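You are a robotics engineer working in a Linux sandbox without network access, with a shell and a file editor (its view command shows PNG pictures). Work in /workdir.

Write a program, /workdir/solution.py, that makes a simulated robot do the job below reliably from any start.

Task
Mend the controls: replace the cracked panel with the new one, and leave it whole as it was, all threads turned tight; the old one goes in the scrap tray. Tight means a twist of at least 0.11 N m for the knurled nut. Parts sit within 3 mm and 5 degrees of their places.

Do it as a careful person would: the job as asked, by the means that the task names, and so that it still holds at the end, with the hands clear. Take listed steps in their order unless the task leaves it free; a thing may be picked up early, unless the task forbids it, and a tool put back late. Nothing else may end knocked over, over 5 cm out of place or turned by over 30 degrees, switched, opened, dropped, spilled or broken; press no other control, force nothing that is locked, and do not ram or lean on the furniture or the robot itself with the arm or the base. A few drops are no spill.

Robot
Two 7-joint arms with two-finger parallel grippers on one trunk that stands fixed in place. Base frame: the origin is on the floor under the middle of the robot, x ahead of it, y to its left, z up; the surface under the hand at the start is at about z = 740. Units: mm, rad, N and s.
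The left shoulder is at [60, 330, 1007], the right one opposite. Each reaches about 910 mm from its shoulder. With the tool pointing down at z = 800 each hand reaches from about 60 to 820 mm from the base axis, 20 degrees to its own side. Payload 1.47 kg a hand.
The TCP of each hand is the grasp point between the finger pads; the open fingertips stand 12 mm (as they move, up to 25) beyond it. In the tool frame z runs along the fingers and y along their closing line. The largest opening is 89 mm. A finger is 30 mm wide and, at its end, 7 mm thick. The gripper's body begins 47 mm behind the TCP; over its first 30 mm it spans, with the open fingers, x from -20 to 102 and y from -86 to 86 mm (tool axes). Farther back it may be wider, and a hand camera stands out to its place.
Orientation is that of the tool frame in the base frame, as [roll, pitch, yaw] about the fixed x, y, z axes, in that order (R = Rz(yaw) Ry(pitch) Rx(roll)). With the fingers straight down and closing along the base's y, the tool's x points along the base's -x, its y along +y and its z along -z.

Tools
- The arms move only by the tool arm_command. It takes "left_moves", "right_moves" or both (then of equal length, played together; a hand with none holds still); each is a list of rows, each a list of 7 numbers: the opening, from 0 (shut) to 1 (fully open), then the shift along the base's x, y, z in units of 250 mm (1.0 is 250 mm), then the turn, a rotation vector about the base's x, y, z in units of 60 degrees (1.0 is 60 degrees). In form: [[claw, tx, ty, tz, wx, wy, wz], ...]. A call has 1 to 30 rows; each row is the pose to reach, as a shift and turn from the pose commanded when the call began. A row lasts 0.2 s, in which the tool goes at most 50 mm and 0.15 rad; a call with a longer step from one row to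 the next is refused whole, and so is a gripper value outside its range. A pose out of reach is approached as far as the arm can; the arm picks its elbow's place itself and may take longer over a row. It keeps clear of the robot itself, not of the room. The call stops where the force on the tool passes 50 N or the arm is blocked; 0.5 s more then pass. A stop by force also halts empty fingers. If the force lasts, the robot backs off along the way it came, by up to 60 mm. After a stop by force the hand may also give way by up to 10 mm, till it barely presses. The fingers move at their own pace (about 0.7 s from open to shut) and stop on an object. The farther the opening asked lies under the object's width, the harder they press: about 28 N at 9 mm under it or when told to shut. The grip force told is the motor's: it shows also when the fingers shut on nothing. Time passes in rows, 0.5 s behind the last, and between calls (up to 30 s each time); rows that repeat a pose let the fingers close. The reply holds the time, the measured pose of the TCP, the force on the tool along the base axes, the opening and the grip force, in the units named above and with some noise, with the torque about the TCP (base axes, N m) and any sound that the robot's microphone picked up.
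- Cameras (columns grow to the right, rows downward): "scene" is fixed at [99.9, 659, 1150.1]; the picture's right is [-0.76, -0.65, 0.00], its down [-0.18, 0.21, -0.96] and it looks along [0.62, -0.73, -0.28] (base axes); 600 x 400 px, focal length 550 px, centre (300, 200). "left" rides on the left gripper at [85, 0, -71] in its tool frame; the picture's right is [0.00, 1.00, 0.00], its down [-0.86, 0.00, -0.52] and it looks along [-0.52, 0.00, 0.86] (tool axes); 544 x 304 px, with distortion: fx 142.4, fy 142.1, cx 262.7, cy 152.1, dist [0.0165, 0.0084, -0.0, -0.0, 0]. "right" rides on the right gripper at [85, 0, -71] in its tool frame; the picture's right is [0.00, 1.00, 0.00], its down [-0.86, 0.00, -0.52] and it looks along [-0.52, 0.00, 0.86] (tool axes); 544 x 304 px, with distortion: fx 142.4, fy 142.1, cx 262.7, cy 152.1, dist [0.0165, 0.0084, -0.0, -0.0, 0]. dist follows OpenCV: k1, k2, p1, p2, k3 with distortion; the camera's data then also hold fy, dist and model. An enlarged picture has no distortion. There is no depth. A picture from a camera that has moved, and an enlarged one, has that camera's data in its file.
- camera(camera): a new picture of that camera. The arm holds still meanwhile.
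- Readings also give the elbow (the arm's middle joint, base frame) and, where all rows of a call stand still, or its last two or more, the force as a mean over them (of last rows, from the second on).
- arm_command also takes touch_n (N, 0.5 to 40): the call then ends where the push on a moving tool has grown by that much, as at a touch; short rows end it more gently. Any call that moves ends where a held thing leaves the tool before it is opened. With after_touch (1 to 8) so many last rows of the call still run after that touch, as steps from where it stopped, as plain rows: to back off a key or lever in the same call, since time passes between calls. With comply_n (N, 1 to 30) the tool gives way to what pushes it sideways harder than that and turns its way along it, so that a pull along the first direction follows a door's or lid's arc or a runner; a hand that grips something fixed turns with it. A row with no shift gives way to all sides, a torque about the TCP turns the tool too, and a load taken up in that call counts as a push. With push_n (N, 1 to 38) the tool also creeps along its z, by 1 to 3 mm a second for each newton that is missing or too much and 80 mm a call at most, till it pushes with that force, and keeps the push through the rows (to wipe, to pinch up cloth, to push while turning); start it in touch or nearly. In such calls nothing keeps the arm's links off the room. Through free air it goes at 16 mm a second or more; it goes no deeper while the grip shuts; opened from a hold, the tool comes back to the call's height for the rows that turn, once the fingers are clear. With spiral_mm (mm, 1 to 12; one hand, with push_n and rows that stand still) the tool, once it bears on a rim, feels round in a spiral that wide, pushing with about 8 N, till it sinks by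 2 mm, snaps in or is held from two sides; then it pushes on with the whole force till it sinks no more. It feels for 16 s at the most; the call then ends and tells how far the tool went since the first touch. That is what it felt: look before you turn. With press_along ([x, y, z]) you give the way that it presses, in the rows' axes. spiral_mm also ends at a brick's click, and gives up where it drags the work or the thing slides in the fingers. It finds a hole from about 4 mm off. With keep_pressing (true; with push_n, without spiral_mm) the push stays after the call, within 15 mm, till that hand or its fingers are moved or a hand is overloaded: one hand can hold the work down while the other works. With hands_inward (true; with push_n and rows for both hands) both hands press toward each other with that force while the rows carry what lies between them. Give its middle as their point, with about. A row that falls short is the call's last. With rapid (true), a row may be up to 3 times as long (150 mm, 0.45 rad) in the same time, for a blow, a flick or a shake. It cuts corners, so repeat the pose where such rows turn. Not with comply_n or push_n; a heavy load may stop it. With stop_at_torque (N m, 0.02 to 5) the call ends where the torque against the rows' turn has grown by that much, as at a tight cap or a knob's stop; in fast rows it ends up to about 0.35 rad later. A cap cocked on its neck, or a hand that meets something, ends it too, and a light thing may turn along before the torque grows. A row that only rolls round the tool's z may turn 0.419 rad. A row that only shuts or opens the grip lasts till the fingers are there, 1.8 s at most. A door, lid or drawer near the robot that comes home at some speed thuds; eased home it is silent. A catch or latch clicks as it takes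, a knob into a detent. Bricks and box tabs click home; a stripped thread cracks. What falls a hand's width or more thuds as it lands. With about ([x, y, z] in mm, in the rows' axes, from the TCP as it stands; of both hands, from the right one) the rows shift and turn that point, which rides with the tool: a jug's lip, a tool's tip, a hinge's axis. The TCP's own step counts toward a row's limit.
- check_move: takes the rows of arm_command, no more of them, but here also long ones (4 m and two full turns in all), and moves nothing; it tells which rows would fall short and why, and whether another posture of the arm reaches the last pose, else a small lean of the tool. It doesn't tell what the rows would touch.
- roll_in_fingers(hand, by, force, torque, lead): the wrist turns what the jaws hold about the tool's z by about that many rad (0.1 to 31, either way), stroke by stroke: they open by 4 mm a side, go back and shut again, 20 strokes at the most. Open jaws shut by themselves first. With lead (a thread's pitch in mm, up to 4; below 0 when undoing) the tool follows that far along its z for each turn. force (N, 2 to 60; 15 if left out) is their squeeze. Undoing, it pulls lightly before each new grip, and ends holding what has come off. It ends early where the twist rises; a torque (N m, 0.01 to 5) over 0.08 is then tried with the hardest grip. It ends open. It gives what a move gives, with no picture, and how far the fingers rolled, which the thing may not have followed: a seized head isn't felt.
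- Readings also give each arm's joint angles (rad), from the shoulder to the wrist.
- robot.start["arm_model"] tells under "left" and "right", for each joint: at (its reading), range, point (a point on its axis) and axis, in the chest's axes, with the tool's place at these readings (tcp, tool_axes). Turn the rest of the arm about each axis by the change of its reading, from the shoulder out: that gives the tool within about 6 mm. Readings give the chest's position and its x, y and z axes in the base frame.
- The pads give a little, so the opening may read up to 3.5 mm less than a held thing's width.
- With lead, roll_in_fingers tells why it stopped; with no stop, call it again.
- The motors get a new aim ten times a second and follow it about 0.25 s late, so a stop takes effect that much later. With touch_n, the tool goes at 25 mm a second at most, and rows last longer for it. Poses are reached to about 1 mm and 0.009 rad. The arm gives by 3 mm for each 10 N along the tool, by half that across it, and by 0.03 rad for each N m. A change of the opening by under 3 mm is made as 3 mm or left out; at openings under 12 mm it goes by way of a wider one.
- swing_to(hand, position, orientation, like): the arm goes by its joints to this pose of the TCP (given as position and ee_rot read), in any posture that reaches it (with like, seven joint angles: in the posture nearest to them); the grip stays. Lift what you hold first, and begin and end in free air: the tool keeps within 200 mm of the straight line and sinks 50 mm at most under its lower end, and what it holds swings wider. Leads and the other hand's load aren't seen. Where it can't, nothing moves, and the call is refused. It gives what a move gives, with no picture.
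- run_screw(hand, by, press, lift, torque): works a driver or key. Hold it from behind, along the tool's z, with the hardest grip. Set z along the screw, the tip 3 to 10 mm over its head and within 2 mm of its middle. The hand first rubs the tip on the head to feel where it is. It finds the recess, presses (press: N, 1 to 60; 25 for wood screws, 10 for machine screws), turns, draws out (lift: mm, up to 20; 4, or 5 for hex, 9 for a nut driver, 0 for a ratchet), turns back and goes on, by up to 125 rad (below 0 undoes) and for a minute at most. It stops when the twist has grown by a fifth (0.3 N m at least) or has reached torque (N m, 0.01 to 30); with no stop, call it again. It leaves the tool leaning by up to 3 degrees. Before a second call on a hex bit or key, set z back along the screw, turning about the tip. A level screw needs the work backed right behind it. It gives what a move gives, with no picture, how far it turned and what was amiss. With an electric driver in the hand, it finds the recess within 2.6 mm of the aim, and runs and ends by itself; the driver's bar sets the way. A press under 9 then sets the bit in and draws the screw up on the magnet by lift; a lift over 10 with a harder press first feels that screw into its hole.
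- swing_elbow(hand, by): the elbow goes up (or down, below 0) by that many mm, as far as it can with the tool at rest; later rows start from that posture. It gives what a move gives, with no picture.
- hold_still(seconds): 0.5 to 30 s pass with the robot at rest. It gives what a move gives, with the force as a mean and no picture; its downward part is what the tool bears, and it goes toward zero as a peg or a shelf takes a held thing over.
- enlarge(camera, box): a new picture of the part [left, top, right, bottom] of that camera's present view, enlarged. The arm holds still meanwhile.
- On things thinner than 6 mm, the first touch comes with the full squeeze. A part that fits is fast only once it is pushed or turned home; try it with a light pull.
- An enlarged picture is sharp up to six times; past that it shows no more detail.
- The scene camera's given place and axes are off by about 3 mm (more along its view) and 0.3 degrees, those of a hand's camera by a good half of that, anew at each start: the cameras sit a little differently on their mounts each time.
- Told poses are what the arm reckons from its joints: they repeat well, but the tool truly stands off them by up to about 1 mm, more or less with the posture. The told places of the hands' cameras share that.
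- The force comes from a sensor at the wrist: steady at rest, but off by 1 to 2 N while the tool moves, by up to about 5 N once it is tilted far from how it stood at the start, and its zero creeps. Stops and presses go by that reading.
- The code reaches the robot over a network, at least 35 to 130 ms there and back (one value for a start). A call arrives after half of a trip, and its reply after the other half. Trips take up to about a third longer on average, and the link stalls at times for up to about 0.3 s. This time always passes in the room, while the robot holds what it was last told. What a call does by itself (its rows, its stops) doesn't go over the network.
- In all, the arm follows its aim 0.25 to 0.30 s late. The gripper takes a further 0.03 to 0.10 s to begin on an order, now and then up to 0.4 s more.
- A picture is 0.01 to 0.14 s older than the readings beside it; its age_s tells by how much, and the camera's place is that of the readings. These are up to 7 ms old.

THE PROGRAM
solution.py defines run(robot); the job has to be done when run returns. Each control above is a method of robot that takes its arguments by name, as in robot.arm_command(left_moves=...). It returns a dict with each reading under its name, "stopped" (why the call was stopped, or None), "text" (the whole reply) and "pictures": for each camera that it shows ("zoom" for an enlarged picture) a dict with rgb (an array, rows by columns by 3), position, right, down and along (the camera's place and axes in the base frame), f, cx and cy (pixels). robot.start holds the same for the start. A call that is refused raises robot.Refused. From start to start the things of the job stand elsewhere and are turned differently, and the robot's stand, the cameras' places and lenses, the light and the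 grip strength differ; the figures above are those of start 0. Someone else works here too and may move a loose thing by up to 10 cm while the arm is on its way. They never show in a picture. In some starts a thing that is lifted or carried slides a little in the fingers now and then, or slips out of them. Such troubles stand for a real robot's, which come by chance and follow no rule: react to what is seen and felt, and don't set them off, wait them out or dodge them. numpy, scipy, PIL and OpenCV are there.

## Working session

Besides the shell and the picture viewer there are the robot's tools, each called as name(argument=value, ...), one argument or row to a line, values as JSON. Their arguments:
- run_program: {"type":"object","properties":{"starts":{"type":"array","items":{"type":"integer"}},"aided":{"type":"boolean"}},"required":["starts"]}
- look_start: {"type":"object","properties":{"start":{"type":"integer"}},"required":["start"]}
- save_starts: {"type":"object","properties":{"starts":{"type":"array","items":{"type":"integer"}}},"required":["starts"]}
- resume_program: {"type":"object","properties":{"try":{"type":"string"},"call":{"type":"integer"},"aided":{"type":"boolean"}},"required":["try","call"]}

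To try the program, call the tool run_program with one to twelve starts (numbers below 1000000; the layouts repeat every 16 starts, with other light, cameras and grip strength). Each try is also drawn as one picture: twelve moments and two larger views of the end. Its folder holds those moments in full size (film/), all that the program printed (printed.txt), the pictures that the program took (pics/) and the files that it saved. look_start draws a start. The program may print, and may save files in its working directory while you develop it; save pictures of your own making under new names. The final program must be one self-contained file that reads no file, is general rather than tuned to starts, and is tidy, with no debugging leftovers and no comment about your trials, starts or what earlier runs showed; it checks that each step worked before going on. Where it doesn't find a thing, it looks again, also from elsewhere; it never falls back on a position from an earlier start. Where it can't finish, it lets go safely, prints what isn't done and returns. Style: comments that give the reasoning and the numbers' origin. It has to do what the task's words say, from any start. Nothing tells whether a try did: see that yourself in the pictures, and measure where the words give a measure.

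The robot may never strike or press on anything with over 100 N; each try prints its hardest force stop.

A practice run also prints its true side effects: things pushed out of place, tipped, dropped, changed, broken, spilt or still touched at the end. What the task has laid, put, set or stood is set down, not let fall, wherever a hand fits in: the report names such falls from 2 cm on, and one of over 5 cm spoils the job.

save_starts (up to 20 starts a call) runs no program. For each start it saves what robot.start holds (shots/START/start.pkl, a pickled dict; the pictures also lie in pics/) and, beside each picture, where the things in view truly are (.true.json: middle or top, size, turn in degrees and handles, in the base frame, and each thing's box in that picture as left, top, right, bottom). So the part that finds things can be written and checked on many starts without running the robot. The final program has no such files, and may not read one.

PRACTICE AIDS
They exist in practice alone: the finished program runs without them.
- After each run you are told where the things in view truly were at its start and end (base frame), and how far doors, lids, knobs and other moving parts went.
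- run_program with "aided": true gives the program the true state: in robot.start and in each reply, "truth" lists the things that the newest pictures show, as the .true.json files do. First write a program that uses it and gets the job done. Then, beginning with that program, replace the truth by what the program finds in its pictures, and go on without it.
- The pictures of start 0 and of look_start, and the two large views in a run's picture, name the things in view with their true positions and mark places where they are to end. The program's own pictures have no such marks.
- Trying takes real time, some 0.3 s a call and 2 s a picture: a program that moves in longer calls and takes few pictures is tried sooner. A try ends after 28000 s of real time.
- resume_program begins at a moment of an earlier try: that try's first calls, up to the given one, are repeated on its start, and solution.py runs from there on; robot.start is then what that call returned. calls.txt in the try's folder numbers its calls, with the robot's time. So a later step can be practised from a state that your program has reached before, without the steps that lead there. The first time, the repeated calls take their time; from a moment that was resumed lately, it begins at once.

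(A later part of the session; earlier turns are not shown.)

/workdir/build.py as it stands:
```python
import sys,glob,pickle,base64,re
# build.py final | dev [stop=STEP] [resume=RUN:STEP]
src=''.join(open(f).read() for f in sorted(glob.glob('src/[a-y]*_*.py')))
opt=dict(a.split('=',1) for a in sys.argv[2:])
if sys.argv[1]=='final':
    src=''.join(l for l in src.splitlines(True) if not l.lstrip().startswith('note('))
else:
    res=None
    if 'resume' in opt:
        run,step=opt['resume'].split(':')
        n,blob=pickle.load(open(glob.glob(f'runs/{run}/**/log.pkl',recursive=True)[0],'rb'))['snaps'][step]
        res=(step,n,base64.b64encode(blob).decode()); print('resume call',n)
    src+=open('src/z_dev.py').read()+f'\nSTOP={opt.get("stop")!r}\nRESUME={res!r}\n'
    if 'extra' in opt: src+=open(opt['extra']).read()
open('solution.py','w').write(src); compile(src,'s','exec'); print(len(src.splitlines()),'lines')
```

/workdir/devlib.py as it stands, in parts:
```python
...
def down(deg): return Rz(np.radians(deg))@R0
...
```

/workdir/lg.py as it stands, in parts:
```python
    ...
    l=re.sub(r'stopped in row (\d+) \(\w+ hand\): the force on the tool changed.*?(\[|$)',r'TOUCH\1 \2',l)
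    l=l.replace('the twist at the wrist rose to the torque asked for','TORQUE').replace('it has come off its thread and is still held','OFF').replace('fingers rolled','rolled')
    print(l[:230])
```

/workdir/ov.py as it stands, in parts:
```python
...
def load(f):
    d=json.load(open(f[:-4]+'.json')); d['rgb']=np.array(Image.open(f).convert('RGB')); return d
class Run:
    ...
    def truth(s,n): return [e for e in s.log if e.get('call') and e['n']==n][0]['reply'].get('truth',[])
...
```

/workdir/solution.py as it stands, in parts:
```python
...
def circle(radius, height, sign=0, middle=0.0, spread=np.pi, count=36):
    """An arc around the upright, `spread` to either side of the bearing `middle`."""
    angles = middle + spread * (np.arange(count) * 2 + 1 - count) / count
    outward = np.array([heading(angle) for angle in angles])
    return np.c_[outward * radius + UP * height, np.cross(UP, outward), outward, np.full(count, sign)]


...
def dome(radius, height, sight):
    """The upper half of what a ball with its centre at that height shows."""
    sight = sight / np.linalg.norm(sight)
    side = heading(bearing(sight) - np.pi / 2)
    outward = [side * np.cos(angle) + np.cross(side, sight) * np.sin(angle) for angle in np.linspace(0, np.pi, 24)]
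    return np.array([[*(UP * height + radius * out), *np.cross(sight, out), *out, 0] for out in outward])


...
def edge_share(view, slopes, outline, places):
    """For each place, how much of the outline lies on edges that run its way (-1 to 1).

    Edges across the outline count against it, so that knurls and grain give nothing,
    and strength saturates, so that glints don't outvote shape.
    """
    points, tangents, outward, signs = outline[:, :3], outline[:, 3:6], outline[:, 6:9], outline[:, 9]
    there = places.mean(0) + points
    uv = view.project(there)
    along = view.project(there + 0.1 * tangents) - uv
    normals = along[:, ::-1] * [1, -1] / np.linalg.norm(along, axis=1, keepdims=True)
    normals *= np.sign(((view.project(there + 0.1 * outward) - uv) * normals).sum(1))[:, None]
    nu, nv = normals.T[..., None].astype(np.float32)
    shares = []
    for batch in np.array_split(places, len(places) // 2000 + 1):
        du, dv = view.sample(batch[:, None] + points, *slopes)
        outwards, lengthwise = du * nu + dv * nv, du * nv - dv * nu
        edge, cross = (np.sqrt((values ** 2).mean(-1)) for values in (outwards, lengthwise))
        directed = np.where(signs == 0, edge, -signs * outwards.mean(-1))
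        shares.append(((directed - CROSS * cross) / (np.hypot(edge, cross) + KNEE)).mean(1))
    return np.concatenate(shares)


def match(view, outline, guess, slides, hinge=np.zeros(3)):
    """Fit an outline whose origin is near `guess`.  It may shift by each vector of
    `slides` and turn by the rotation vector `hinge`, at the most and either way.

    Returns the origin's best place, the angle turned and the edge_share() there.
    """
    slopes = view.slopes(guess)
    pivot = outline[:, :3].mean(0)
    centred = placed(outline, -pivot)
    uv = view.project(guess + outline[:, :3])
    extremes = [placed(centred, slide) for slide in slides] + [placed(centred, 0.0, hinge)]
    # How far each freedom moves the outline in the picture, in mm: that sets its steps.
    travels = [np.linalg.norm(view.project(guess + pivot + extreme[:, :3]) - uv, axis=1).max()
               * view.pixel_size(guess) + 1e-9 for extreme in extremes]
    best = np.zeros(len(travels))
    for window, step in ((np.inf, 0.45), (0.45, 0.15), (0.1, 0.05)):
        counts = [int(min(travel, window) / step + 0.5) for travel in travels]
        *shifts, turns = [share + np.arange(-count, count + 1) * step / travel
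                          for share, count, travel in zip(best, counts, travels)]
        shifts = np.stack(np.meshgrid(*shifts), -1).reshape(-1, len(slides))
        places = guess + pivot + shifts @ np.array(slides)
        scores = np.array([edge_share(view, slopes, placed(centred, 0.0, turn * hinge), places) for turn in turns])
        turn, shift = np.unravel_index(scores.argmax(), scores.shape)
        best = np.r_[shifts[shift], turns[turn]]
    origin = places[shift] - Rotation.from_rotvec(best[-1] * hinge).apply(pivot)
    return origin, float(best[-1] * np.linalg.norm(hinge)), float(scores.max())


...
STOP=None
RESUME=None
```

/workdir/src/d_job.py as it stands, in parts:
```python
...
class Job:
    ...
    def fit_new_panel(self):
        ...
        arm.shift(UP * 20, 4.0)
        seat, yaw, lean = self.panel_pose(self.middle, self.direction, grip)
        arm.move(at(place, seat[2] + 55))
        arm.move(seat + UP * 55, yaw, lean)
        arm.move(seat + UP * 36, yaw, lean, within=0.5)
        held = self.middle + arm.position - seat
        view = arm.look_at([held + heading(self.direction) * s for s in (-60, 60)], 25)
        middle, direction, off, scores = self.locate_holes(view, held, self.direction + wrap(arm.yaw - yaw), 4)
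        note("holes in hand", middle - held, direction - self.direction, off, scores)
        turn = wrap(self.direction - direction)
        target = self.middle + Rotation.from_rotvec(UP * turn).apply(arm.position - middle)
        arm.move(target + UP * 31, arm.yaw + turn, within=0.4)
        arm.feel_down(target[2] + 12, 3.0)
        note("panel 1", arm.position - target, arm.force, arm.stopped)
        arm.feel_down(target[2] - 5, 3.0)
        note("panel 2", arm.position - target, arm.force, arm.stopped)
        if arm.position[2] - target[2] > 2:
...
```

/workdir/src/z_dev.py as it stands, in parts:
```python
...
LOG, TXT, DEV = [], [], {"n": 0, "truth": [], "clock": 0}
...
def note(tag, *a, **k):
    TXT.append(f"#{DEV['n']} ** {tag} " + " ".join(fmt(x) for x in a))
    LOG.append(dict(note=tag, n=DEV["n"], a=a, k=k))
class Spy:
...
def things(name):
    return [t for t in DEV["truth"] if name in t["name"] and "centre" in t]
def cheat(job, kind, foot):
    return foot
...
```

```bash
cd /workdir && mkdir -p old && cp -r src old/src_ctx2 && cat > src/a_head.py <<'E'
"""Replace the guitar's cracked control panel.

The work follows the leaflet backwards and then forwards: pull off the two knobs
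and the switch tip, undo the three nuts, lay the cracked panel in the scrap tray,
lower the new panel over the posts, turn the nuts tight, and press the knobs and
the tip on till they click.  Loose parts wait on the bench meanwhile.

The left hand does the looking and the fine work; the right one, which is nearer
to the tray, takes the cracked panel away.  Every step checks its result and can
start over from whatever state a slip or a moved part has left behind.

Units: mm, N, N m, rad.
"""
from collections import namedtuple
from functools import partial

import cv2
import numpy as np
from scipy.optimize import least_squares
from scipy.spatial import cKDTree
from scipy.spatial.transform import Rotation

# ---- The things, as measured in close pictures and by touch -------------------
BENCH_Z = 740.0                       # as told; replaced by the height that is felt
BODY_H = 40.0                         # the guitar's top over the bench
PANEL_L, PANEL_W, PANEL_H = 160.0, 42.0, 8.0
HOLES = np.array([-54.0, 6.0, 56.0])  # from a panel's middle: knob, knob, switch
HOLE_R = 4.5
TRAY_L, TRAY_W, TRAY_H, TRAY_FLOOR = 210.0, 95.0, 25.0, 4.0
# Heights over the guitar's top.  A cap that is home has its foot at the thread's top.
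THREAD_TOP, SHAFT_TOP = 16.0, 28.0
SHAFT_R, THREAD_R = [2.95, 2.95, 2.2], 3.9
PITCH = 1.25
KNOB_DISC_R = 7.53                    # a knob bears a bright disc on its black top

# `grip` is the TCP's height over a held thing's foot: the fingertips end 2.6 mm
# short of a cap's foot and 1 mm short of the others'.
Kind = namedtuple("Kind", "name width height grip")
KNOB = Kind("knob", 22.8, 18.0, 28.0)
TIP = Kind("switch tip", 12.4, 21.0, 28.0)
NUT = Kind("nut", 16.2, 6.0, 26.4)
OLD_PANEL = Kind("cracked panel", PANEL_W, PANEL_H, 24.8)
NEW_PANEL = Kind("new panel", PANEL_W, PANEL_H, 24.8)
CAPS = [KNOB, KNOB, TIP]

# ---- The robot ----------------------------------------------------------------
FULL_GAP = 88.8
PAD_HALF_WIDTH = 15.0
# The fingers swing on links: how far the tips stand beyond the TCP at each opening.
TIP_GAPS = [0.0, 12.0, 23.0, 30.0, 42.0, 60.0, 88.8]
TIP_LENGTHS = [24.3, 25.3, 25.4, 25.0, 23.8, 21.2, 12.4]
# From the arm model: the wrist lies 247 behind the TCP and 76 off the tool's axis,
# and at most 649 from the shoulder; a nearly straight elbow tracks badly.
WRIST_BACK, WRIST_SIDE, WRIST_REACH = 247.0, 76.0, 630.0
# The last joint's winding at which the camera, on the robot's side, looks outward.
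OUTWARD = 0.65
UP = np.array([0.0, 0.0, 1.0])


class Mishap(Exception):
    """A step went wrong in a way that another try may mend."""


class Unfinished(Exception):
    """The job cannot go on."""


class Part:
    """A thing to be handled, and what is known of its whereabouts."""

    def __init__(self, kind, post=None, fitted=True):
        self.kind, self.post = kind, post
        self.fitted = fitted      # it is in its place on the guitar
        self.parked = False       # it was left standing on the bench
        self.centre = None        # where it was last seen or held
        self.axis = UP            # toward its top; on a panel, toward the switch's hole


def tip_length(gap):
    return float(np.interp(gap, TIP_GAPS, TIP_LENGTHS))


def heading(angle):
    return np.array([np.cos(angle), np.sin(angle), 0.0])


def bearing(vector):
    return float(np.arctan2(vector[1], vector[0]))


def unit(vector):
    return vector / np.linalg.norm(vector)


def wrap(angle):
    return (angle + np.pi) % (2 * np.pi) - np.pi


def at(point, z):
    return np.array([point[0], point[1], z], float)


def apart(a, b):
    """Distance as seen from above."""
    return float(np.hypot(a[0] - b[0], a[1] - b[1]))


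def grid(pitch, count):
    """Level offsets, up to `count` steps each way, the nearest first."""
    steps = range(-count, count + 1)
    return sorted((pitch * np.array([x, y, 0.0]) for x in steps for y in steps), key=np.linalg.norm)


def tool_axes(yaw, lean=0.0):
    """Fingers down.  heading(yaw) points away from the hand's camera, the jaws
    close across it, and a lean takes the wrist that way."""
    return Rotation.from_euler("yz", [lean, yaw]).as_matrix() @ np.diag([-1.0, 1.0, -1.0])
E
cat > src/b_vision.py <<'E'


# ---- Pictures, and finding things roughly by their colour ---------------------
class View:
    """A picture with its camera; `mount` corrects the told place and axes."""

    def __init__(self, picture, mount=np.zeros(6), grey=np.ones(3)):
        self.picture = picture
        told = np.array([picture["right"], picture["down"], picture["along"]], float)
        self.eye = np.array(picture["position"], float) + mount[:3] @ told
        self.axes = Rotation.from_rotvec(mount[3:]).as_matrix() @ told
        self.grey = np.asarray(grey, np.float32)
        self.known_slopes = {}

    def rgb(self):
        """Colours relative to the bench's grey, which takes out light and cast."""
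        return self.picture["rgb"].astype(np.float32) / self.grey

    def slopes(self, around, blur):
        """Relative change of each colour per mm, along the columns and along the rows."""
        size = max(round(self.pixel_size(around), 2), 0.01)
        if (size, blur) not in self.known_slopes:
            # The offset keeps the grain of dark areas from counting as edges.
            smooth = cv2.GaussianBlur(np.log(self.rgb() + 0.25), (0, 0), max(0.8, blur / size))
            self.known_slopes[size, blur] = [np.ascontiguousarray(slope / size)
                                             for slope in np.gradient(smooth, axis=(1, 0))]
        return self.known_slopes[size, blur]

    def project(self, points):
        lens = self.picture
        local = (np.asarray(points, float) - self.eye) @ self.axes.T
        xy = local[..., :2] / np.maximum(local[..., 2:], 1.0)
        if lens.get("dist") is not None:
            r2 = (xy ** 2).sum(-1, keepdims=True)
            xy = xy * (1 + lens["dist"][0] * r2 + lens["dist"][1] * r2 ** 2)
        return xy * [lens["f"], lens.get("fy", lens["f"])] + [lens["cx"] - 0.5, lens["cy"] - 0.5]

    def pixel_size(self, point):
        return float((np.asarray(point) - self.eye) @ self.axes[2]) / self.picture["f"]

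    def sample(self, points, *images):
        """Values of each image where a 2-D array of points shows; 0 outside of it."""
        uv = np.clip(self.project(points), -9.0, 9000.0).astype(np.float32)
        return [cv2.remap(image, uv, None, cv2.INTER_LINEAR) for image in images]

    def miss(self, point, other):
        """By how much the line of sight through the point passes the other one."""
        return float(np.linalg.norm(np.cross(unit(point - self.eye), other - self.eye)))


def crossing(views, points):
    """Where the lines of sight through these points, one in each view, meet."""
    sights = [unit(point - view.eye) for view, point in zip(views, points)]
    across = [np.eye(3) - np.outer(sight, sight) for sight in sights]
    return np.linalg.solve(sum(across), sum(matrix @ view.eye for matrix, view in zip(across, views)))


class Plan:
    """A view redrawn to scale from above, true for what lies at the centre's height."""

    def __init__(self, view, centre, half, scale):
        steps = np.arange(-round(half / scale), round(half / scale) + 1) * scale
        x, y = np.meshgrid(centre[0] + steps, centre[1] + steps)
        self.points = np.dstack([x, y, np.full_like(x, centre[2])])
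        self.scale = scale
        self.rgb, = view.sample(self.points, view.rgb())
        r, g, b = np.moveaxis(self.rgb + 0.02, 2, 0)
        self.bright = self.rgb.mean(2)
        lit = self.bright > 0.35
        # The limits lie about halfway between the colours of the things.
        self.teal = lit & (g > 1.45 * r) & (b > 1.3 * r)
        self.tan = lit & (g > 1.3 * b) & (r > g) & (r < 1.5 * g)
        self.orange = lit & (r > 1.55 * g) & (g > 1.6 * b)
        self.red = lit & (r > 1.7 * g) & (g < 1.4 * b)
        self.neutral = lit & (abs(np.log(r / g)) < 0.17) & (abs(np.log(b / g)) < 0.17)

    def edges(self):
        """Where a colour changes by over 4 % in one step, which grain and soft shadows don't."""
        smooth = cv2.GaussianBlur(np.log(self.rgb + 0.25), (0, 0), 1.2)
        return np.hypot(*np.gradient(smooth, axis=(0, 1))).max(2) > 0.04

    def room(self):
        """How far the bare bench extends around each point."""
        bare = self.neutral & ~self.edges()
        return cv2.distanceTransform(np.pad(bare, 1).astype(np.uint8), cv2.DIST_L2, 5)[1:-1, 1:-1] * self.scale

    def round_kernel(self, diameter):
        size = 2 * int(diameter / self.scale / 2) + 1
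        return cv2.getStructuringElement(cv2.MORPH_ELLIPSE, (size, size))

    def bars(self, mask, bridge, length, width, slack):
        """The patches that are within `slack` of that size, with gaps up to `bridge` closed."""
        closed = cv2.morphologyEx(mask.astype(np.uint8), cv2.MORPH_CLOSE, self.round_kernel(bridge))
        count, labels, stats, _ = cv2.connectedComponentsWithStats(closed)
        found = []
        for label in range(1, count):
            if stats[label, cv2.CC_STAT_AREA] * self.scale ** 2 < 0.3 * length * width:
                continue
            patch = labels == label
            middle, sides, degrees = cv2.minAreaRect(self.points[patch][:, :2].astype(np.float32))
            misfit = max(abs(max(sides) - length), 2 * abs(min(sides) - width))
            if misfit < slack:
                direction = np.radians(degrees + (90 if sides[1] > sides[0] else 0))
                found.append(Bar(misfit, at(middle, self.points[0, 0, 2]), direction, max(sides), patch))
        return sorted(found, key=lambda bar: bar.misfit)

    def around(self, patch, margin):
        return cv2.dilate(patch.astype(np.uint8), self.round_kernel(2 * margin)).astype(bool)


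Bar = namedtuple("Bar", "misfit middle direction length patch")


def bench_grey(picture, hand):
    """The bench fills most of what a hand's camera sees under the hand."""
    pixels = Plan(View(picture), at(hand, BENCH_Z), 250, 5).rgb.reshape(-1, 3)
    high, low = pixels.max(1), pixels.min(1)
    return np.median(pixels[(high > 50) & (low > 0.62 * high)], axis=0)


def find_controls(plan):
    """The tan panel on the teal body: its middle and the direction of the orange tip."""
    for bar in plan.bars(plan.tan, 26, PANEL_L, PANEL_W, 40):
        tip = plan.points[plan.around(bar.patch, 20) & plan.orange]
        if plan.teal[plan.around(bar.patch, 12) & ~bar.patch].mean() > 0.4 and len(tip) >= 5:
            backward = (np.median(tip, axis=0) - bar.middle) @ heading(bar.direction) < 0
            return bar.middle, bar.direction + np.pi * backward
    return None


def find_panel(view, kind, around, half):
    """A loose panel as a Bar; the slack allows for its unknown height and slope."""
    plan = Plan(view, around, half, 2.0)
    # The white one is 1.3 to 1.8 times as bright as the bench, by shadows and overexposure.
    masks = [plan.tan] if kind is OLD_PANEL else [plan.neutral & (plan.bright > level)
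                                                  for level in (1.1, 1.2, 1.3, 1.4, 1.55)]
    bars = [bar for mask in masks for bar in plan.bars(mask, 14, PANEL_L, PANEL_W, 45)]
    return min(bars, key=lambda bar: bar.misfit, default=None)
E
cat > src/bb_outline.py <<'E'


# ---- Finding things exactly by their outlines ---------------------------------
# An outline has rows of point, tangent, outward direction and sign.  The sign is +1
# where the inside is brighter, -1 where darker, and 0 where it may be either.
def circle(radius, height, sign=0, middle=0.0, spread=np.pi, count=36):
    """An arc around the upright, `spread` to either side of the bearing `middle`."""
    angles = middle + spread * (np.arange(count) * 2 + 1 - count) / count
    outward = np.c_[np.cos(angles), np.sin(angles), np.zeros(count)]
    return np.c_[outward * radius + UP * height, np.cross(UP, outward), outward, np.full(count, sign)]


def near_arc(radius, height, sight, count=14):
    return circle(radius, height, 0, bearing(-sight), 1.2, count)


def far_arc(radius, height, sight, count=14):
    return circle(radius, height, 0, bearing(sight), 1.2, count)


def flanks(radius, low, high, sight, count=6, taper=0.0):
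    """The two straight edges that an upright cylinder or cone shows."""
    sides = [heading(bearing(sight) + turn) for turn in (np.pi / 2, -np.pi / 2)]
    return np.array([[*(side * (radius - taper * height) + UP * height), *UP, *side, 0]
                     for side in sides for height in np.linspace(low, high, count)])


def dome(radius, height, sight):
    """The upper half of what a ball with its centre at that height shows."""
    side = heading(bearing(sight) - np.pi / 2)
    angles = np.linspace(0, np.pi, 24)[:, None]
    outward = side * np.cos(angles) + np.cross(side, sight) * np.sin(angles)
    return np.c_[UP * height + radius * outward, np.cross(sight, outward), outward, np.zeros(len(angles))]


def placed(outline, shift, turn=np.zeros(3)):
    vectors = Rotation.from_rotvec(turn).apply(outline[:, :9].reshape(-1, 3)).reshape(-1, 9)
    return np.c_[vectors[:, :3] + shift, vectors[:, 3:], outline[:, 9]]


def part_outline(kind, sight, axis=UP):
    """A knob, tip or nut with its centre at the origin and its top toward `axis`."""
    turn = np.arccos(axis[2]) * heading(bearing(axis) + np.pi / 2)
    sight = Rotation.from_rotvec(-turn).apply(unit(sight))
    from_top = sight[2] < 0
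    foot_arc, top_arc = (near_arc, far_arc) if from_top else (far_arc, near_arc)
    if kind is KNOB:
        pieces = [foot_arc(11.1, 0.0, sight), top_arc(10.1, 17.0, sight), flanks(11.1, 2, 15, sight, taper=0.06)]
        if sight[2] < -0.3:
            pieces.append(circle(KNOB_DISC_R, KNOB.height, +1))
    elif kind is TIP:
        pieces = [foot_arc(6.0, 0.0, sight), dome(6.0, TIP.height - 6.0, sight), flanks(6.0, 2, 13, sight)]
    else:
        face = NUT.height if from_top else 0.0
        pieces = [circle(8.1, face), circle(4.1, face, count=24), near_arc(8.2, NUT.height - face, sight, 18)]
    return placed(placed(np.concatenate(pieces), -UP * kind.height / 2), 0.0, turn)


def post_outline(index, sight, cap_on, nut_on):
    """A post with what is on it; the origin lies on the guitar's top."""
    if cap_on:
        return placed(part_outline(CAPS[index], sight), UP * (THREAD_TOP + CAPS[index].height / 2))
    radius = SHAFT_R[index]
    shaft = np.r_[circle(radius - 1.05, SHAFT_TOP, count=20), circle(radius, SHAFT_TOP - 1, count=20),
                  flanks(radius, 18, 26.5, sight, 8)]
    if nut_on:
        top = PANEL_H + NUT.height
        return np.r_[shaft, circle(8.1, top, count=24), near_arc(4.1, top, sight, 10)]
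    return np.r_[shaft, flanks(THREAD_R, 9, 15, sight), near_arc(THREAD_R + 0.1, PANEL_H, sight, 10)]


def edge_share(view, slopes, outline, places):
    """For each place, how much of the outline lies on edges that run its way (-1 to 1).

    Edges across the outline count against it, so that knurls and grain give nothing,
    and strength saturates at about 8 % a mm, so that glints don't outvote shape.
    """
    points, tangents, outward, signs = outline[:, :3], outline[:, 3:6], outline[:, 6:9], outline[:, 9]
    there = places.mean(0) + points
    uv = view.project(there)
    along = view.project(there + 0.1 * tangents) - uv
    normals = along[:, ::-1] * [1, -1] / (np.linalg.norm(along, axis=1, keepdims=True) + 1e-9)
    normals *= np.sign(((view.project(there + 0.1 * outward) - uv) * normals).sum(1))[:, None]
    nu, nv = normals.T[..., None].astype(np.float32)
    shares = []
    for batch in np.array_split(places, len(places) // 2000 + 1):
        du, dv = view.sample(batch[:, None] + points, *slopes)
        outwards, lengthwise = du * nu + dv * nv, du * nv - dv * nu
        edge, cross = (np.sqrt((values ** 2).mean(-1)) for values in (outwards, lengthwise))
        directed = np.where(signs == 0, edge, -signs * outwards.mean(-1))
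        shares.append(((directed - cross) / (np.hypot(edge, cross) + 0.08)).mean(1))
    return np.concatenate(shares)


def match(view, outline, guess, slides, hinge=np.zeros(3), coarse=False):
    """Fit an outline whose origin is near `guess`.  It may shift by each vector of
    `slides` and turn by the rotation vector `hinge`, at the most and either way.

    Returns the origin's best place, the angle turned and the edge_share() there.
    """
    # Rounds of (window, step) in mm; the first step is under twice the blur, or edges slip through.
    blur, rounds = (0.6, [(np.inf, 1.1), (0.8, 0.4)]) if coarse else (0.25, [(np.inf, 0.45), (0.45, 0.15), (0.1, 0.05)])
    slopes = view.slopes(guess, blur)
    pivot = outline[:, :3].mean(0)
    centred = placed(outline, -pivot)
    uv = view.project(guess + outline[:, :3])
    extremes = [placed(centred, slide) for slide in slides] + [placed(centred, 0.0, hinge)]
    # How far each freedom moves the outline in the picture, in mm: that sets its steps.
    travels = [np.linalg.norm(view.project(guess + pivot + extreme[:, :3]) - uv, axis=1).max()
               * view.pixel_size(guess) + 1e-9 for extreme in extremes]
    best = np.zeros(len(travels))
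    for window, step in rounds:
        counts = [int(min(travel, window) / step + 0.5) for travel in travels]
        *shifts, turns = [share + np.arange(-count, count + 1) * step / travel
                          for share, count, travel in zip(best, counts, travels)]
        shifts = np.stack(np.meshgrid(*shifts), -1).reshape(-1, len(slides))
        places = guess + pivot + shifts @ np.array(slides)
        scores = np.array([edge_share(view, slopes, placed(centred, 0.0, turn * hinge), places) for turn in turns])
        turn, shift = np.unravel_index(scores.argmax(), scores.shape)
        best = np.r_[shifts[shift], turns[turn]]
    origin = places[shift] - Rotation.from_rotvec(best[-1] * hinge).apply(pivot)
    return origin, float(best[-1] * np.linalg.norm(hinge)), float(scores.max())


def level(span):
    return [np.array([span, 0.0, 0.0]), np.array([0.0, span, 0.0])]


def find_posts(view, middle, direction, cap_on, nut_on, span):
    """All three posts are fitted as one, so that no glint can draw one of them off."""
    offsets = [heading(direction) * hole for hole in HOLES]
    sights = [middle + offset + UP * 22 - view.eye for offset in offsets]
    outline = np.concatenate([placed(post_outline(i, sights[i], cap_on[i], nut_on[i]), offsets[i]) for i in range(3)])
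    middle, turned, score = match(view, outline, middle, level(span), UP * span / 100)
    return middle, direction + turned, score


def find_holes(view, kind, bar):
    """Where a panel's three holes show, in their order along the Bar found before."""
    seen = find_panel(view, kind, bar.middle, 130)
    if seen is None:
        return None
    along = heading(seen.direction) * np.sign(np.cos(seen.direction - bar.direction)) * seen.length / PANEL_L
    fits = [match(view, circle(HOLE_R, 0.0, -1), seen.middle + along * station, level(12)) for station in (-55, 0, 55)]
    return [hole for hole, _, _ in fits]


def postures(kind, count=24):
    """The ways in which a part comes to rest; a nut is alike at both ends."""
    sideways = [heading(2 * np.pi * turn / count) for turn in range(count // 2 if kind is NUT else count)]
    return [UP] + [-UP] * (kind is KNOB) + sideways


def find_loose(views, kind, guess, span, axes, coarse=False):
    """The posture that suits all views best: its score, axis and place in each view."""
    found = []
    for axis in axes:
        fits = [match(view, part_outline(kind, guess - view.eye, axis), guess, level(span), coarse=coarse)
                for view in views]
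        found.append((np.mean([score for _, _, score in fits]), axis, [place for place, _, _ in fits]))
    return max(found, key=lambda fit: fit[0])


def sightings(view, kind, tile, bench):
    """Scores and places of what is most like the part in a tile of 96 mm, on the bench
    or on the guitar; only cells with edges in them are worth the search."""
    found = []
    for z in (bench + 8, bench + BODY_H + 12):
        plan = Plan(view, at(tile, z), 48, 1.0)
        edges = plan.edges()
        for row in range(0, 96, 24):
            for column in range(0, 96, 24):
                if edges[row:row + 24, column:column + 24].sum() > 20:
                    cell = plan.points[row + 12, column + 12]
                    _, _, (place,) = find_loose([view], kind, cell, 12, postures(kind), coarse=True)
                    score, _, (place,) = find_loose([view], kind, place, 1, postures(kind, 48))
                    found.append((score, place))
    return sorted(found, key=lambda sighting: -sighting[0])
E
cat > src/c_arm.py <<'E'


# ---- One arm ------------------------------------------------------------------
class Arm:
    """Every move is reckoned from the measured pose, so errors do not add up."""

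    def __init__(self, robot, side):
        self.robot, self.side = robot, side
        self.sign = 1.0 if side == "left" else -1.0
        self.shoulder = np.array([60.0, 330.0 * self.sign, 1007.0])
        self.load = None          # the Part in the jaws
        self.opening, self.lean = FULL_GAP, 0.0
        self.read(robot.start)
        picture = robot.start["pictures"][side]
        self.mount, self.grey = np.zeros(6), bench_grey(picture, self.position)
        self.lens = {key: value for key, value in picture.items() if key != "rgb"}
        self.lens_pose = (self.position, self.axes)

    def read(self, reply):
        self.position = np.array(reply[self.side + "_position"], float)
        self.axes = Rotation.from_euler("xyz", reply[self.side + "_ee_rot"]).as_matrix()
        self.force = np.array(reply[self.side + "_force"], float)
        self.gap = float(reply[self.side + "_finger_gap"])
        self.last_joint = float(reply[self.side + "_joint angles"][6])
        self.yaw = bearing(self.axes[:, 1]) - np.pi / 2
        self.stopped = reply.get("stopped") or ""
        return reply

    def winding(self, position, yaw):
        """How far the last joint is wound there, 0 to 2 pi; it reads about 3.2 less."""
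        return (self.sign * (yaw - bearing(position - self.shoulder))) % (2 * np.pi)

    def yaw_for(self, position, winding):
        return bearing(position - self.shoulder) + self.sign * winding

    def spare_reach(self, position, yaw, lean=0.0):
        """What is left of the arm's reach at this pose; below 0 where it can't go."""
        if abs(self.winding(position, yaw) - np.pi) > 2.8:
            return -np.inf
        along = tool_axes(yaw, lean)[:, 2]
        span = position - WRIST_BACK * along - self.shoulder
        axial = span @ along
        radial = np.linalg.norm(span - axial * along)
        return WRIST_REACH - np.hypot(radial - WRIST_SIDE, axial)

    def command(self, steps, **options):
        """Play rows of (shift, rotation vector) at the present opening."""
        rows = [[self.opening / FULL_GAP, *map(float, np.r_[shift / 250.0, turn / (np.pi / 3)])]
                for shift, turn in steps]
        self.read(self.robot.arm_command(**{self.side + "_moves": rows}, **options))
        if self.load:
            kind = self.load.kind
            self.load.centre = self.position + self.axes[:, 2] * (kind.grip - kind.height / 2)
            # The pads give by up to 3.5 mm.
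            if self.gap < kind.width - 4.5:
                self.load = None
                raise Mishap(f"the {kind.name} slipped out of the fingers")

    def glide(self, position, yaw, gain):
        """That share of a straight move; the turn goes the way the last joint allows."""
        turn = wrap(yaw - self.yaw)
        if abs(turn) > 0.1:
            wound = self.last_joint + 3.2
            wound += wrap(self.winding(self.position, self.yaw) - wound)
            swing = wrap(bearing(position - self.shoulder) - bearing(self.position - self.shoulder))
            turn = self.sign * (self.winding(position, yaw) - wound) + swing
        tilt = Rotation.from_matrix(tool_axes(yaw - turn, self.lean) @ self.axes.T).as_rotvec()
        shift = position - self.position
        # A row may go 50 mm and 0.15 rad, and 22 such rows turn by less than pi.
        # Loads go slowly, so that one that slips is not flung away.
        count = int(max(np.linalg.norm(shift) / (15 if self.load else 40),
                        np.hypot(turn, np.linalg.norm(tilt)) / 0.135)) + 1
        shares = gain * np.arange(1, min(count, 22) + 1) / count
        turns = [Rotation.from_rotvec(UP * turn * share) * Rotation.from_rotvec(tilt * share) for share in shares]
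        steps = [(shift * share, rotation.as_rotvec()) for share, rotation in zip(shares, turns)]
        # Rows at rest let the arm settle: a picture is older than the readings.
        self.command(steps + steps[-1:] * 3)

    def move(self, position, yaw=None, lean=0.0, within=2.5):
        """Go through free air, keeping yaw and lean if no yaw is given.

        It corrects until the TCP is there: a pose out of reach falls short without a
        word, and the joints stick and then overshoot, so small errors are halved.
        """
        if yaw is None:
            yaw = self.yaw
        else:
            self.lean = lean
        for attempt in range(8):
            miss = np.linalg.norm((position - self.position) * [1.0, 1.0, 0.6])
            slant = Rotation.from_matrix(tool_axes(yaw, self.lean) @ self.axes.T).magnitude()
            if miss < within and slant < 0.007 + within / 200:
                return
            if attempt < 7:
                self.glide(position, yaw, 0.55 if miss < 1.5 and slant < 0.02 else 1.0)
                # In free air the force reads up to about 6 N.
                if self.stopped or np.linalg.norm(self.force) > 12:
                    raise Mishap(f"the {self.side} hand met something on its way")
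        if miss > within + 2.5 or slant > 0.05:
            raise Mishap(f"the {self.side} hand does not get to {np.round(position)}")

    def shift(self, rise, stride=1.0, rest=0, **options):
        """Go straight up or down by `stride` a row, and stand still for `rest` rows."""
        count = int(np.clip(np.ceil(abs(rise) / stride), 1, 30 - rest))
        shares = np.minimum(np.arange(1, count + rest + 1) / count, 1.0)
        self.command([(UP * rise * share, np.zeros(3)) for share in shares], **options)

    def press(self, force, **options):
        self.shift(0.0, rest=9, push_n=force, **options)

    def feel_down(self, z, force, stride=1.0):
        """Sink toward that height; tells whether something was touched on the way."""
        self.shift(z - self.position[2], stride, touch_n=force)
        return bool(self.stopped)

    def set_gap(self, gap, **options):
        self.load = None
        gap = float(min(gap, FULL_GAP))
        if abs(gap - self.opening) > 1.0:
            self.opening = gap
            self.shift(0.0, rest=2, **options)

    def grasp(self, part, **options):
        self.set_gap(0.0, **options)
        if not -3.5 < self.gap - part.kind.width < 2.5:
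            raise Mishap(f"the jaws did not get the {part.kind.name}")
        self.load, part.fitted = part, False

    def roll(self, by, **options):
        """Roll what is between the jaws, and tell how far."""
        reply = self.read(self.robot.roll_in_fingers(hand=self.side, by=float(by), **options))
        self.opening = 0.0 if "still held" in self.stopped else self.gap
        return float(reply["fingers rolled"])

    def look(self):
        reply = self.robot.camera(camera=self.side)
        return View(reply["pictures"][self.side], self.mount, self.grey)

    def look_at(self, points, margin):
        """An enlarged picture of these points with that many mm around them."""
        position, axes = self.lens_pose
        carry = self.axes @ axes.T
        now = {key: carry @ self.lens[key] for key in ("right", "down", "along")}
        now["position"] = self.position + carry @ (self.lens["position"] - position)
        view = View({**self.lens, **now, "dist": None}, self.mount)
        uv = view.project(points)
        pad = np.array([[margin / max(view.pixel_size(point), 0.1)] for point in points])
        low, high = (uv - pad).min(0), (uv + pad).max(0)
        # The camera's own proportions, at six times at the most: more adds no detail.
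        frame = np.array([544.0, 304.0])
        size = frame * np.clip(((high - low) / frame).max(), 1 / 6, 1.0)
        corner = np.clip((low + high - size) / 2, 0.0, frame - size)
        box = [int(round(value)) for value in (*corner, *(corner + size))]
        reply = self.robot.enlarge(camera=self.side, box=box)
        return View(reply["pictures"]["zoom"], self.mount, self.grey)
E
cat > t4.py <<'E'
from ov import *
for d in sorted(glob.glob('runs/016_start*'))+sorted(glob.glob('runs/015_start*')):
    name=d[5:]
    R=Run(name); n=R.calls[0]['n']; v=R.view(n,np.zeros(6)); T={t['name']:t for t in R.truth(n) if 'centre' in t}
    p=Plan(v,np.array([540,30,788.]),450,2.0); c=find_controls(p)
    q=Plan(v,np.array([540,30,752.5]),450,2.0); b=q.bars(q.red,12,TRAY_L,TRAY_W,45)
    w=find_panel(v,NEW_PANEL,np.array([540,30,768.]),450)
    print(name,(c[0]-T['cracked panel']['centre'])[:2],round(np.degrees(c[1])),'tray',[( (x.middle-T['scrap tray']['centre'])[:2],round(np.degrees(x.direction),1),round(x.misfit)) for x in b],'new',(w.middle-T['new panel']['centre'])[:2],round(w.misfit),v.picture['rgb'].shape)
print(R.view(R.calls[3]['n']).picture['rgb'].shape)
E
python t4.py | sed 's/np.float64//g; s/array//g'
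```

```text
016_start1 [-3.28  1.22] 97 tray [(([2., 1.]), (180.0), 18)] new [-6.89  5.32] 6 (304, 544, 3)
016_start10 [ 1.   -0.14] 98 tray [(([7., 0.]), (0.0), 22)] new [-2.  4.] 6 (304, 544, 3)
016_start11 [-4.66  1.05] 98 tray [(([ 4., -2.]), (0.0), 22)] new [-10.   4.] 6 (304, 544, 3)
016_start12 [-1.11 -1.75] 98 tray [(([ 6., -5.]), (180.0), 26)] new [-3.56  3.  ] 2 (304, 544, 3)
016_start13 [-3.89  0.91] 94 tray [(([ 6., -2.]), (180.0), 14)] new [-8.05  1.75] 2 (304, 544, 3)
016_start14 [-0.19 -0.44] 98 tray [(([ 3., -2.]), (180.0), 22)] new [-2.21  3.43] 4 (304, 544, 3)
016_start2 [1.26 2.18] 98 tray [(([6., 1.]), (180.0), 26)] new [-1.85  6.91] 7 (304, 544, 3)
016_start3 [-1.6  -1.61] 98 tray [(([ 4., -4.]), (180.0), 14)] new [-3.98  0.69] 5 (304, 544, 3)
016_start4 [-3.33  1.14] 94 tray [(([ 4., -2.]), (0.0), 14)] new [-5.3   2.66] 2 (304, 544, 3)
016_start5 [-2.39 -0.71] 95 tray [(([7., 1.]), (180.0), 10)] new [-7.89  3.57] 4 (304, 544, 3)
016_start7 [-2.5  -1.93] 98 tray [(([ 6., -7.]), (180.0), 26)] new [-6.    1.12] 4 (304, 544, 3)
016_start8 [-2.26  3.09] 97 tray [(([ 6., -3.]), (0.0), 26)] new [-6.14  6.35] 1 (304, 544, 3)
015_start0 [-1.32 -0.17] 97 tray [(([ 7., -3.]), (0.0), 18)] new [-3.72  3.96] 2 (304, 544, 3)
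015_start15 [0.46 2.06] 98 tray [(([ 5., -1.]), (0.0), 26)] new [-1.91  7.92] 7 (304, 544, 3)
015_start6 [-1.3   0.08] 98 tray [(([ 4., -3.]), (180.0), 10)] new [-0.77 -1.06] 6 (304, 544, 3)
015_start9 [-1.17 -1.76] 98 tray [(([ 5., -5.]), (180.0), 26)] new [-7.58  3.55] 5 (304, 544, 3)
(307, 544, 3)
```

```bash
cd /workdir && rm src/d_job.py && cat > src/d_scene.py <<'E'


# ---- What is known of the bench, and the looking that keeps it true -----------
class Scene:
    def __init__(self, robot):
        self.left, self.right = Arm(robot, "left"), Arm(robot, "right")
        self.bench = BENCH_Z
        self.middle, self.direction = None, None    # of the panel's seat on the guitar's top
        self.tray = None                            # the middle of its floor, and its direction
        self.caps = [Part(kind, post) for post, kind in enumerate(CAPS)]
        self.nuts = [Part(NUT, post) for post in range(3)]
        self.old_panel, self.new_panel = Part(OLD_PANEL), Part(NEW_PANEL, fitted=False)
        self.fixtures = np.zeros((0, 3))            # points on the guitar's top and the tray's rim
        self.spots, self.room = None, None          # points on the bench, and the room around each

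    def post(self, index, height=0.0):
        return self.middle + heading(self.direction) * HOLES[index] + UP * height

    def front(self):
        """The way from the row of posts to the free part of the bench."""
        across = heading(self.direction + np.pi / 2)
        return across * np.sign(across @ (self.left.shoulder - self.middle))

    def overhead(self, point):
        """The TCP's place for travelling: a held part clears the fitted caps by 12."""
        return at(point, self.bench + 117.0)

    def work_yaw(self):
        """Jaws closing along the row of posts, with the last joint well inside its range."""
        yaws = (self.direction + np.pi / 2, self.direction - np.pi / 2)
        return min(yaws, key=lambda yaw: abs(self.left.winding(self.middle, yaw) - np.pi))

    # ---- Room for the hand
    def others(self, part):
        """The centres of the other small parts, on their posts or loose."""
        return [self.post(other.post, 11 if other.kind is NUT else 25) if other.fitted else other.centre
                for other in self.caps + self.nuts if other is not part]

    def obstacles(self, part):
        """Points on top of all that is known to stand around, but that part."""
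        points = [self.fixtures]
        points += [centre + circle(11.0, 10.0, count=8)[:, :3] for centre in self.others(part)]
        points += [[self.post(index, height) for index in range(3) for height in (THREAD_TOP, SHAFT_TOP)]]
        for panel in (self.old_panel, self.new_panel):
            if panel is not part and panel.centre is not None:
                points += [panel.centre + panel.axis * station + circle(21.0, 4.0, count=12)[:, :3]
                           for station in range(-60, 61, 20)]
        return np.concatenate(points)

    @staticmethod
    def crowding(obstacles, gap, position, yaw, lean=0.0):
        """How many obstacle points lie in the hand, which is taken as three boxes
        with a margin: the pads, their links, and the body with the camera."""
        x, y, z = ((obstacles - position) @ tool_axes(yaw, lean)).T
        pads = (abs(x) < 19) & (abs(y) < gap / 2 + 11) & (z < 24.5)
        links = (abs(x) < 21) & (abs(y) < gap / 2 + 35) & (z < -12)
        body = (x > -30) & (x < 108) & (abs(y) < 65) & (z < -42)
        return int((pads | links | body).sum())

    def free_spot(self, part, near, room, poses):
        """The bare place nearest to `near` that leaves the left hand free in its poses(place)."""
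        obstacles = self.obstacles(part)
        spots = self.spots[np.minimum(self.room, cKDTree(obstacles[:, :2]).query(self.spots[:, :2])[0]) > room]
        for spot in sorted((at(spot, self.bench) for spot in spots), key=lambda spot: apart(spot, near)):
            if all(self.left.spare_reach(*pose) > 30 and not self.crowding(obstacles, 40, *pose)
                   for pose in poses(spot)):
                return spot
        raise Unfinished("there is no free place on the bench")

    # ---- Viewpoints
    def hover(self, point, height, winding=OUTWARD):
        """Bring the open left hand over a point, or as near as it reaches."""
        arm = self.left
        arm.set_gap(FULL_GAP)
        place = at(point, self.bench + height)
        yaw = arm.yaw_for(place, winding)
        lean = -0.35 if winding == OUTWARD and arm.spare_reach(place, yaw) < 0 else 0.0
        while arm.spare_reach(place, yaw, lean) < 0 and apart(place, arm.shoulder) > 300:
            place = place + 10 * heading(bearing(arm.shoulder - place))
        arm.move(place, yaw, lean, within=5)

    def overviews(self, point):
        """Wide pictures from over a point, and then from around it."""
        for offset in ((0, 0, 0), (-90, 110, 0), (-90, -110, 0), (-170, 0, 0)):
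            self.hover(point + offset, 260)
            yield self.left.look()

    def two_views(self, points, margin):
        """Enlarged pictures from 120 mm apart: about 30 degrees of parallax."""
        middle = np.mean(points, axis=0)
        across = heading(bearing(middle - self.left.shoulder) + np.pi / 2)
        views = []
        for side in (60, -60):
            self.hover(middle + side * across, 150)
            views.append(self.left.look_at(points, margin))
        return views

    # ---- The guitar
    def survey(self):
        """Find the controls roughly, and the bare bench in front of them."""
        ahead = np.array([540.0, 30.0, 0.0])    # the middle of what both hands reach
        for view in self.overviews(ahead):
            plan = Plan(view, at(ahead, self.bench + BODY_H + PANEL_H), 450, 2.0)
            controls = find_controls(plan)
            if controls:
                break
        else:
            raise Unfinished("the cracked panel is not to be seen")
        self.middle, self.direction = at(controls[0], self.bench + BODY_H), controls[1]
        top, rim = (Plan(view, at(ahead, self.bench + height), 450, 6.0) for height in (BODY_H, TRAY_H))
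        self.fixtures = np.r_[top.points[top.teal], rim.points[rim.red]]
        free = at(self.middle + 170 * self.front(), self.bench)
        self.hover(free, 260)
        plan = Plan(self.left.look(), free, 350, 5.0)
        self.spots, self.room = plan.points.reshape(-1, 3), plan.room().ravel()

    def calibrate(self):
        """The camera sits about 2 mm and 0.2 degrees off its told place, too much for
        the posts: fit its mount to the knobs' bright discs, seen from six sides."""
        arm = self.left
        top_z = self.bench + BODY_H + THREAD_TOP + KNOB.height
        tops = [at(self.post(index), top_z) for index in (0, 1)]
        seen = []
        for winding, height in ((OUTWARD, 180), (OUTWARD, 110), (2.2, 110), (3.75, 180), (3.75, 110), (5.3, 110)):
            self.hover(np.mean(tops, axis=0), height, winding)
            view = arm.look_at(tops, 22)
            for index in (0, 1):
                top, _, score = match(view, circle(KNOB_DISC_R, 0.0, +1), tops[index], level(11))
                if score > 0.5:
                    tops[index] = top
                    seen.append((view.picture, index, view.project(top)))
        if len(seen) < 9:
            raise Mishap("the knobs are not seen from enough sides")

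        def misfit(unknown):
            """Each term in units of its likely error."""
            places = unknown[6:].reshape(2, 3)
            views = [(View(picture, unknown[:6]), places[index], uv) for picture, index, uv in seen]
            off = [(view.project(place) - uv) * view.pixel_size(place) / 0.15 for view, place, uv in views]
            return np.r_[np.ravel(off), unknown[:3] / 1.7, unknown[3:6] / 0.003, (places[:, 2] - top_z) / 0.3]

        fit = least_squares(misfit, np.r_[arm.mount, tops[0], tops[1]],
                            x_scale=np.r_[np.ones(3), np.full(3, 0.002), np.ones(6)])
        note("calibrated", fit.x[:6], len(seen), fit.cost, self.bench)
        # With 26 terms for 12 unknowns, a sound fit costs about 7.
        if fit.cost > 40:
            raise Mishap("the views of the knobs do not agree")
        arm.mount = fit.x[:6]
        first, second = fit.x[6:].reshape(2, 3)
        self.direction = bearing(second - first)
        self.middle = at((first + second) / 2 - heading(self.direction) * HOLES[:2].mean(), self.bench + BODY_H)

    def locate_posts(self, index):
        """Measure the seat anew from over that post, as the guitar creeps under the work."""
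        arm = self.left
        cap_on, nut_on = ([part.fitted for part in parts] for parts in (self.caps, self.nuts))
        for span, back in ((4, 0), (10, 20), (20, -20)):
            arm.move(self.overhead(self.post(index) + back * self.front()) + UP * (8 + abs(back)), self.work_yaw())
            view = arm.look_at([self.post(i, height) for i in range(3) for height in (8, 30)], 10 + span)
            middle, direction, score = find_posts(view, self.middle, self.direction, cap_on, nut_on, span)
            note("posts", (middle - self.middle)[:2], direction - self.direction, score, cap_on=cap_on, nut_on=nut_on, middle=self.middle, direction=self.direction)
            # A true fit scores over 0.35, a false one under 0.2.
            if score > 0.28:
                self.middle, self.direction = middle, direction
                return view
        raise Mishap("the posts are not to be seen")

    def nut_height(self, nut):
        """How far a nut on its post stands over the panel."""
        view = self.locate_posts(nut.post)
        seat = self.post(nut.post, PANEL_H + NUT.height / 2)
        outline = part_outline(NUT, seat - view.eye)
        centre, _, score = match(view, outline, seat + UP * 4, [UP * 6, heading(self.direction) * 0.5])
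        note("nut height", centre[2] - seat[2], score, seat=seat)
        if score < 0.15:
            nut.fitted, nut.centre = False, seat
            raise Mishap("the nut is not on its post")
        return centre[2] - seat[2]

    # ---- The tray and the panels
    def locate_tray(self):
        # Seen from above, the red patch is that of the tray's upper part.
        around = at(self.tray[0] if self.tray else self.middle - 150 * heading(self.direction), self.bench + 0.7 * TRAY_H)
        for view in self.overviews(around):
            plan = Plan(view, around, 400, 2.0)
            for bar in plan.bars(plan.red, 12, TRAY_L, TRAY_W, 45):
                self.hover(bar.middle, 200)
                ends = [bar.middle + heading(bar.direction) * station for station in (-60, 60)]
                plan = Plan(self.left.look_at(ends, 80), bar.middle, 160, 1.0)
                for close in plan.bars(plan.red, 12, TRAY_L, TRAY_W, 45):
                    self.tray = at(close.middle, self.bench + TRAY_FLOOR), close.direction
                    note("tray", self.tray[0], np.degrees(close.direction), close.misfit, dev_off("scrap tray", self.tray[0]))
                    return
        raise Unfinished("the scrap tray is not to be seen")

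    def locate_panel(self, panel):
        """Measure a loose panel's place, height and slope by its three holes."""
        # Halfway between lying on the bench and lying on the guitar.
        around = at(self.middle - 130 * heading(self.direction) if panel.centre is None else panel.centre, self.bench + 28)
        for view in self.overviews(around):
            bar = find_panel(view, panel.kind, around, 350)
            note("bar", panel.kind.name, bar and (bar.middle, np.degrees(bar.direction), bar.misfit))
            if bar is None:
                continue
            # On the posts its holes are filled, but then its place is known.
            if view.miss(bar.middle, self.middle + UP * 12) < 9 and abs(np.sin(bar.direction - self.direction)) < 0.07:
                self.locate_posts(1)
                panel.centre, panel.axis = self.middle + UP * PANEL_H / 2, heading(self.direction)
                return
            views = self.two_views([bar.middle + heading(bar.direction) * station for station in (-60, 60)], 50)
            rows = [find_holes(view, panel.kind, bar) for view in views]
            if None in rows:
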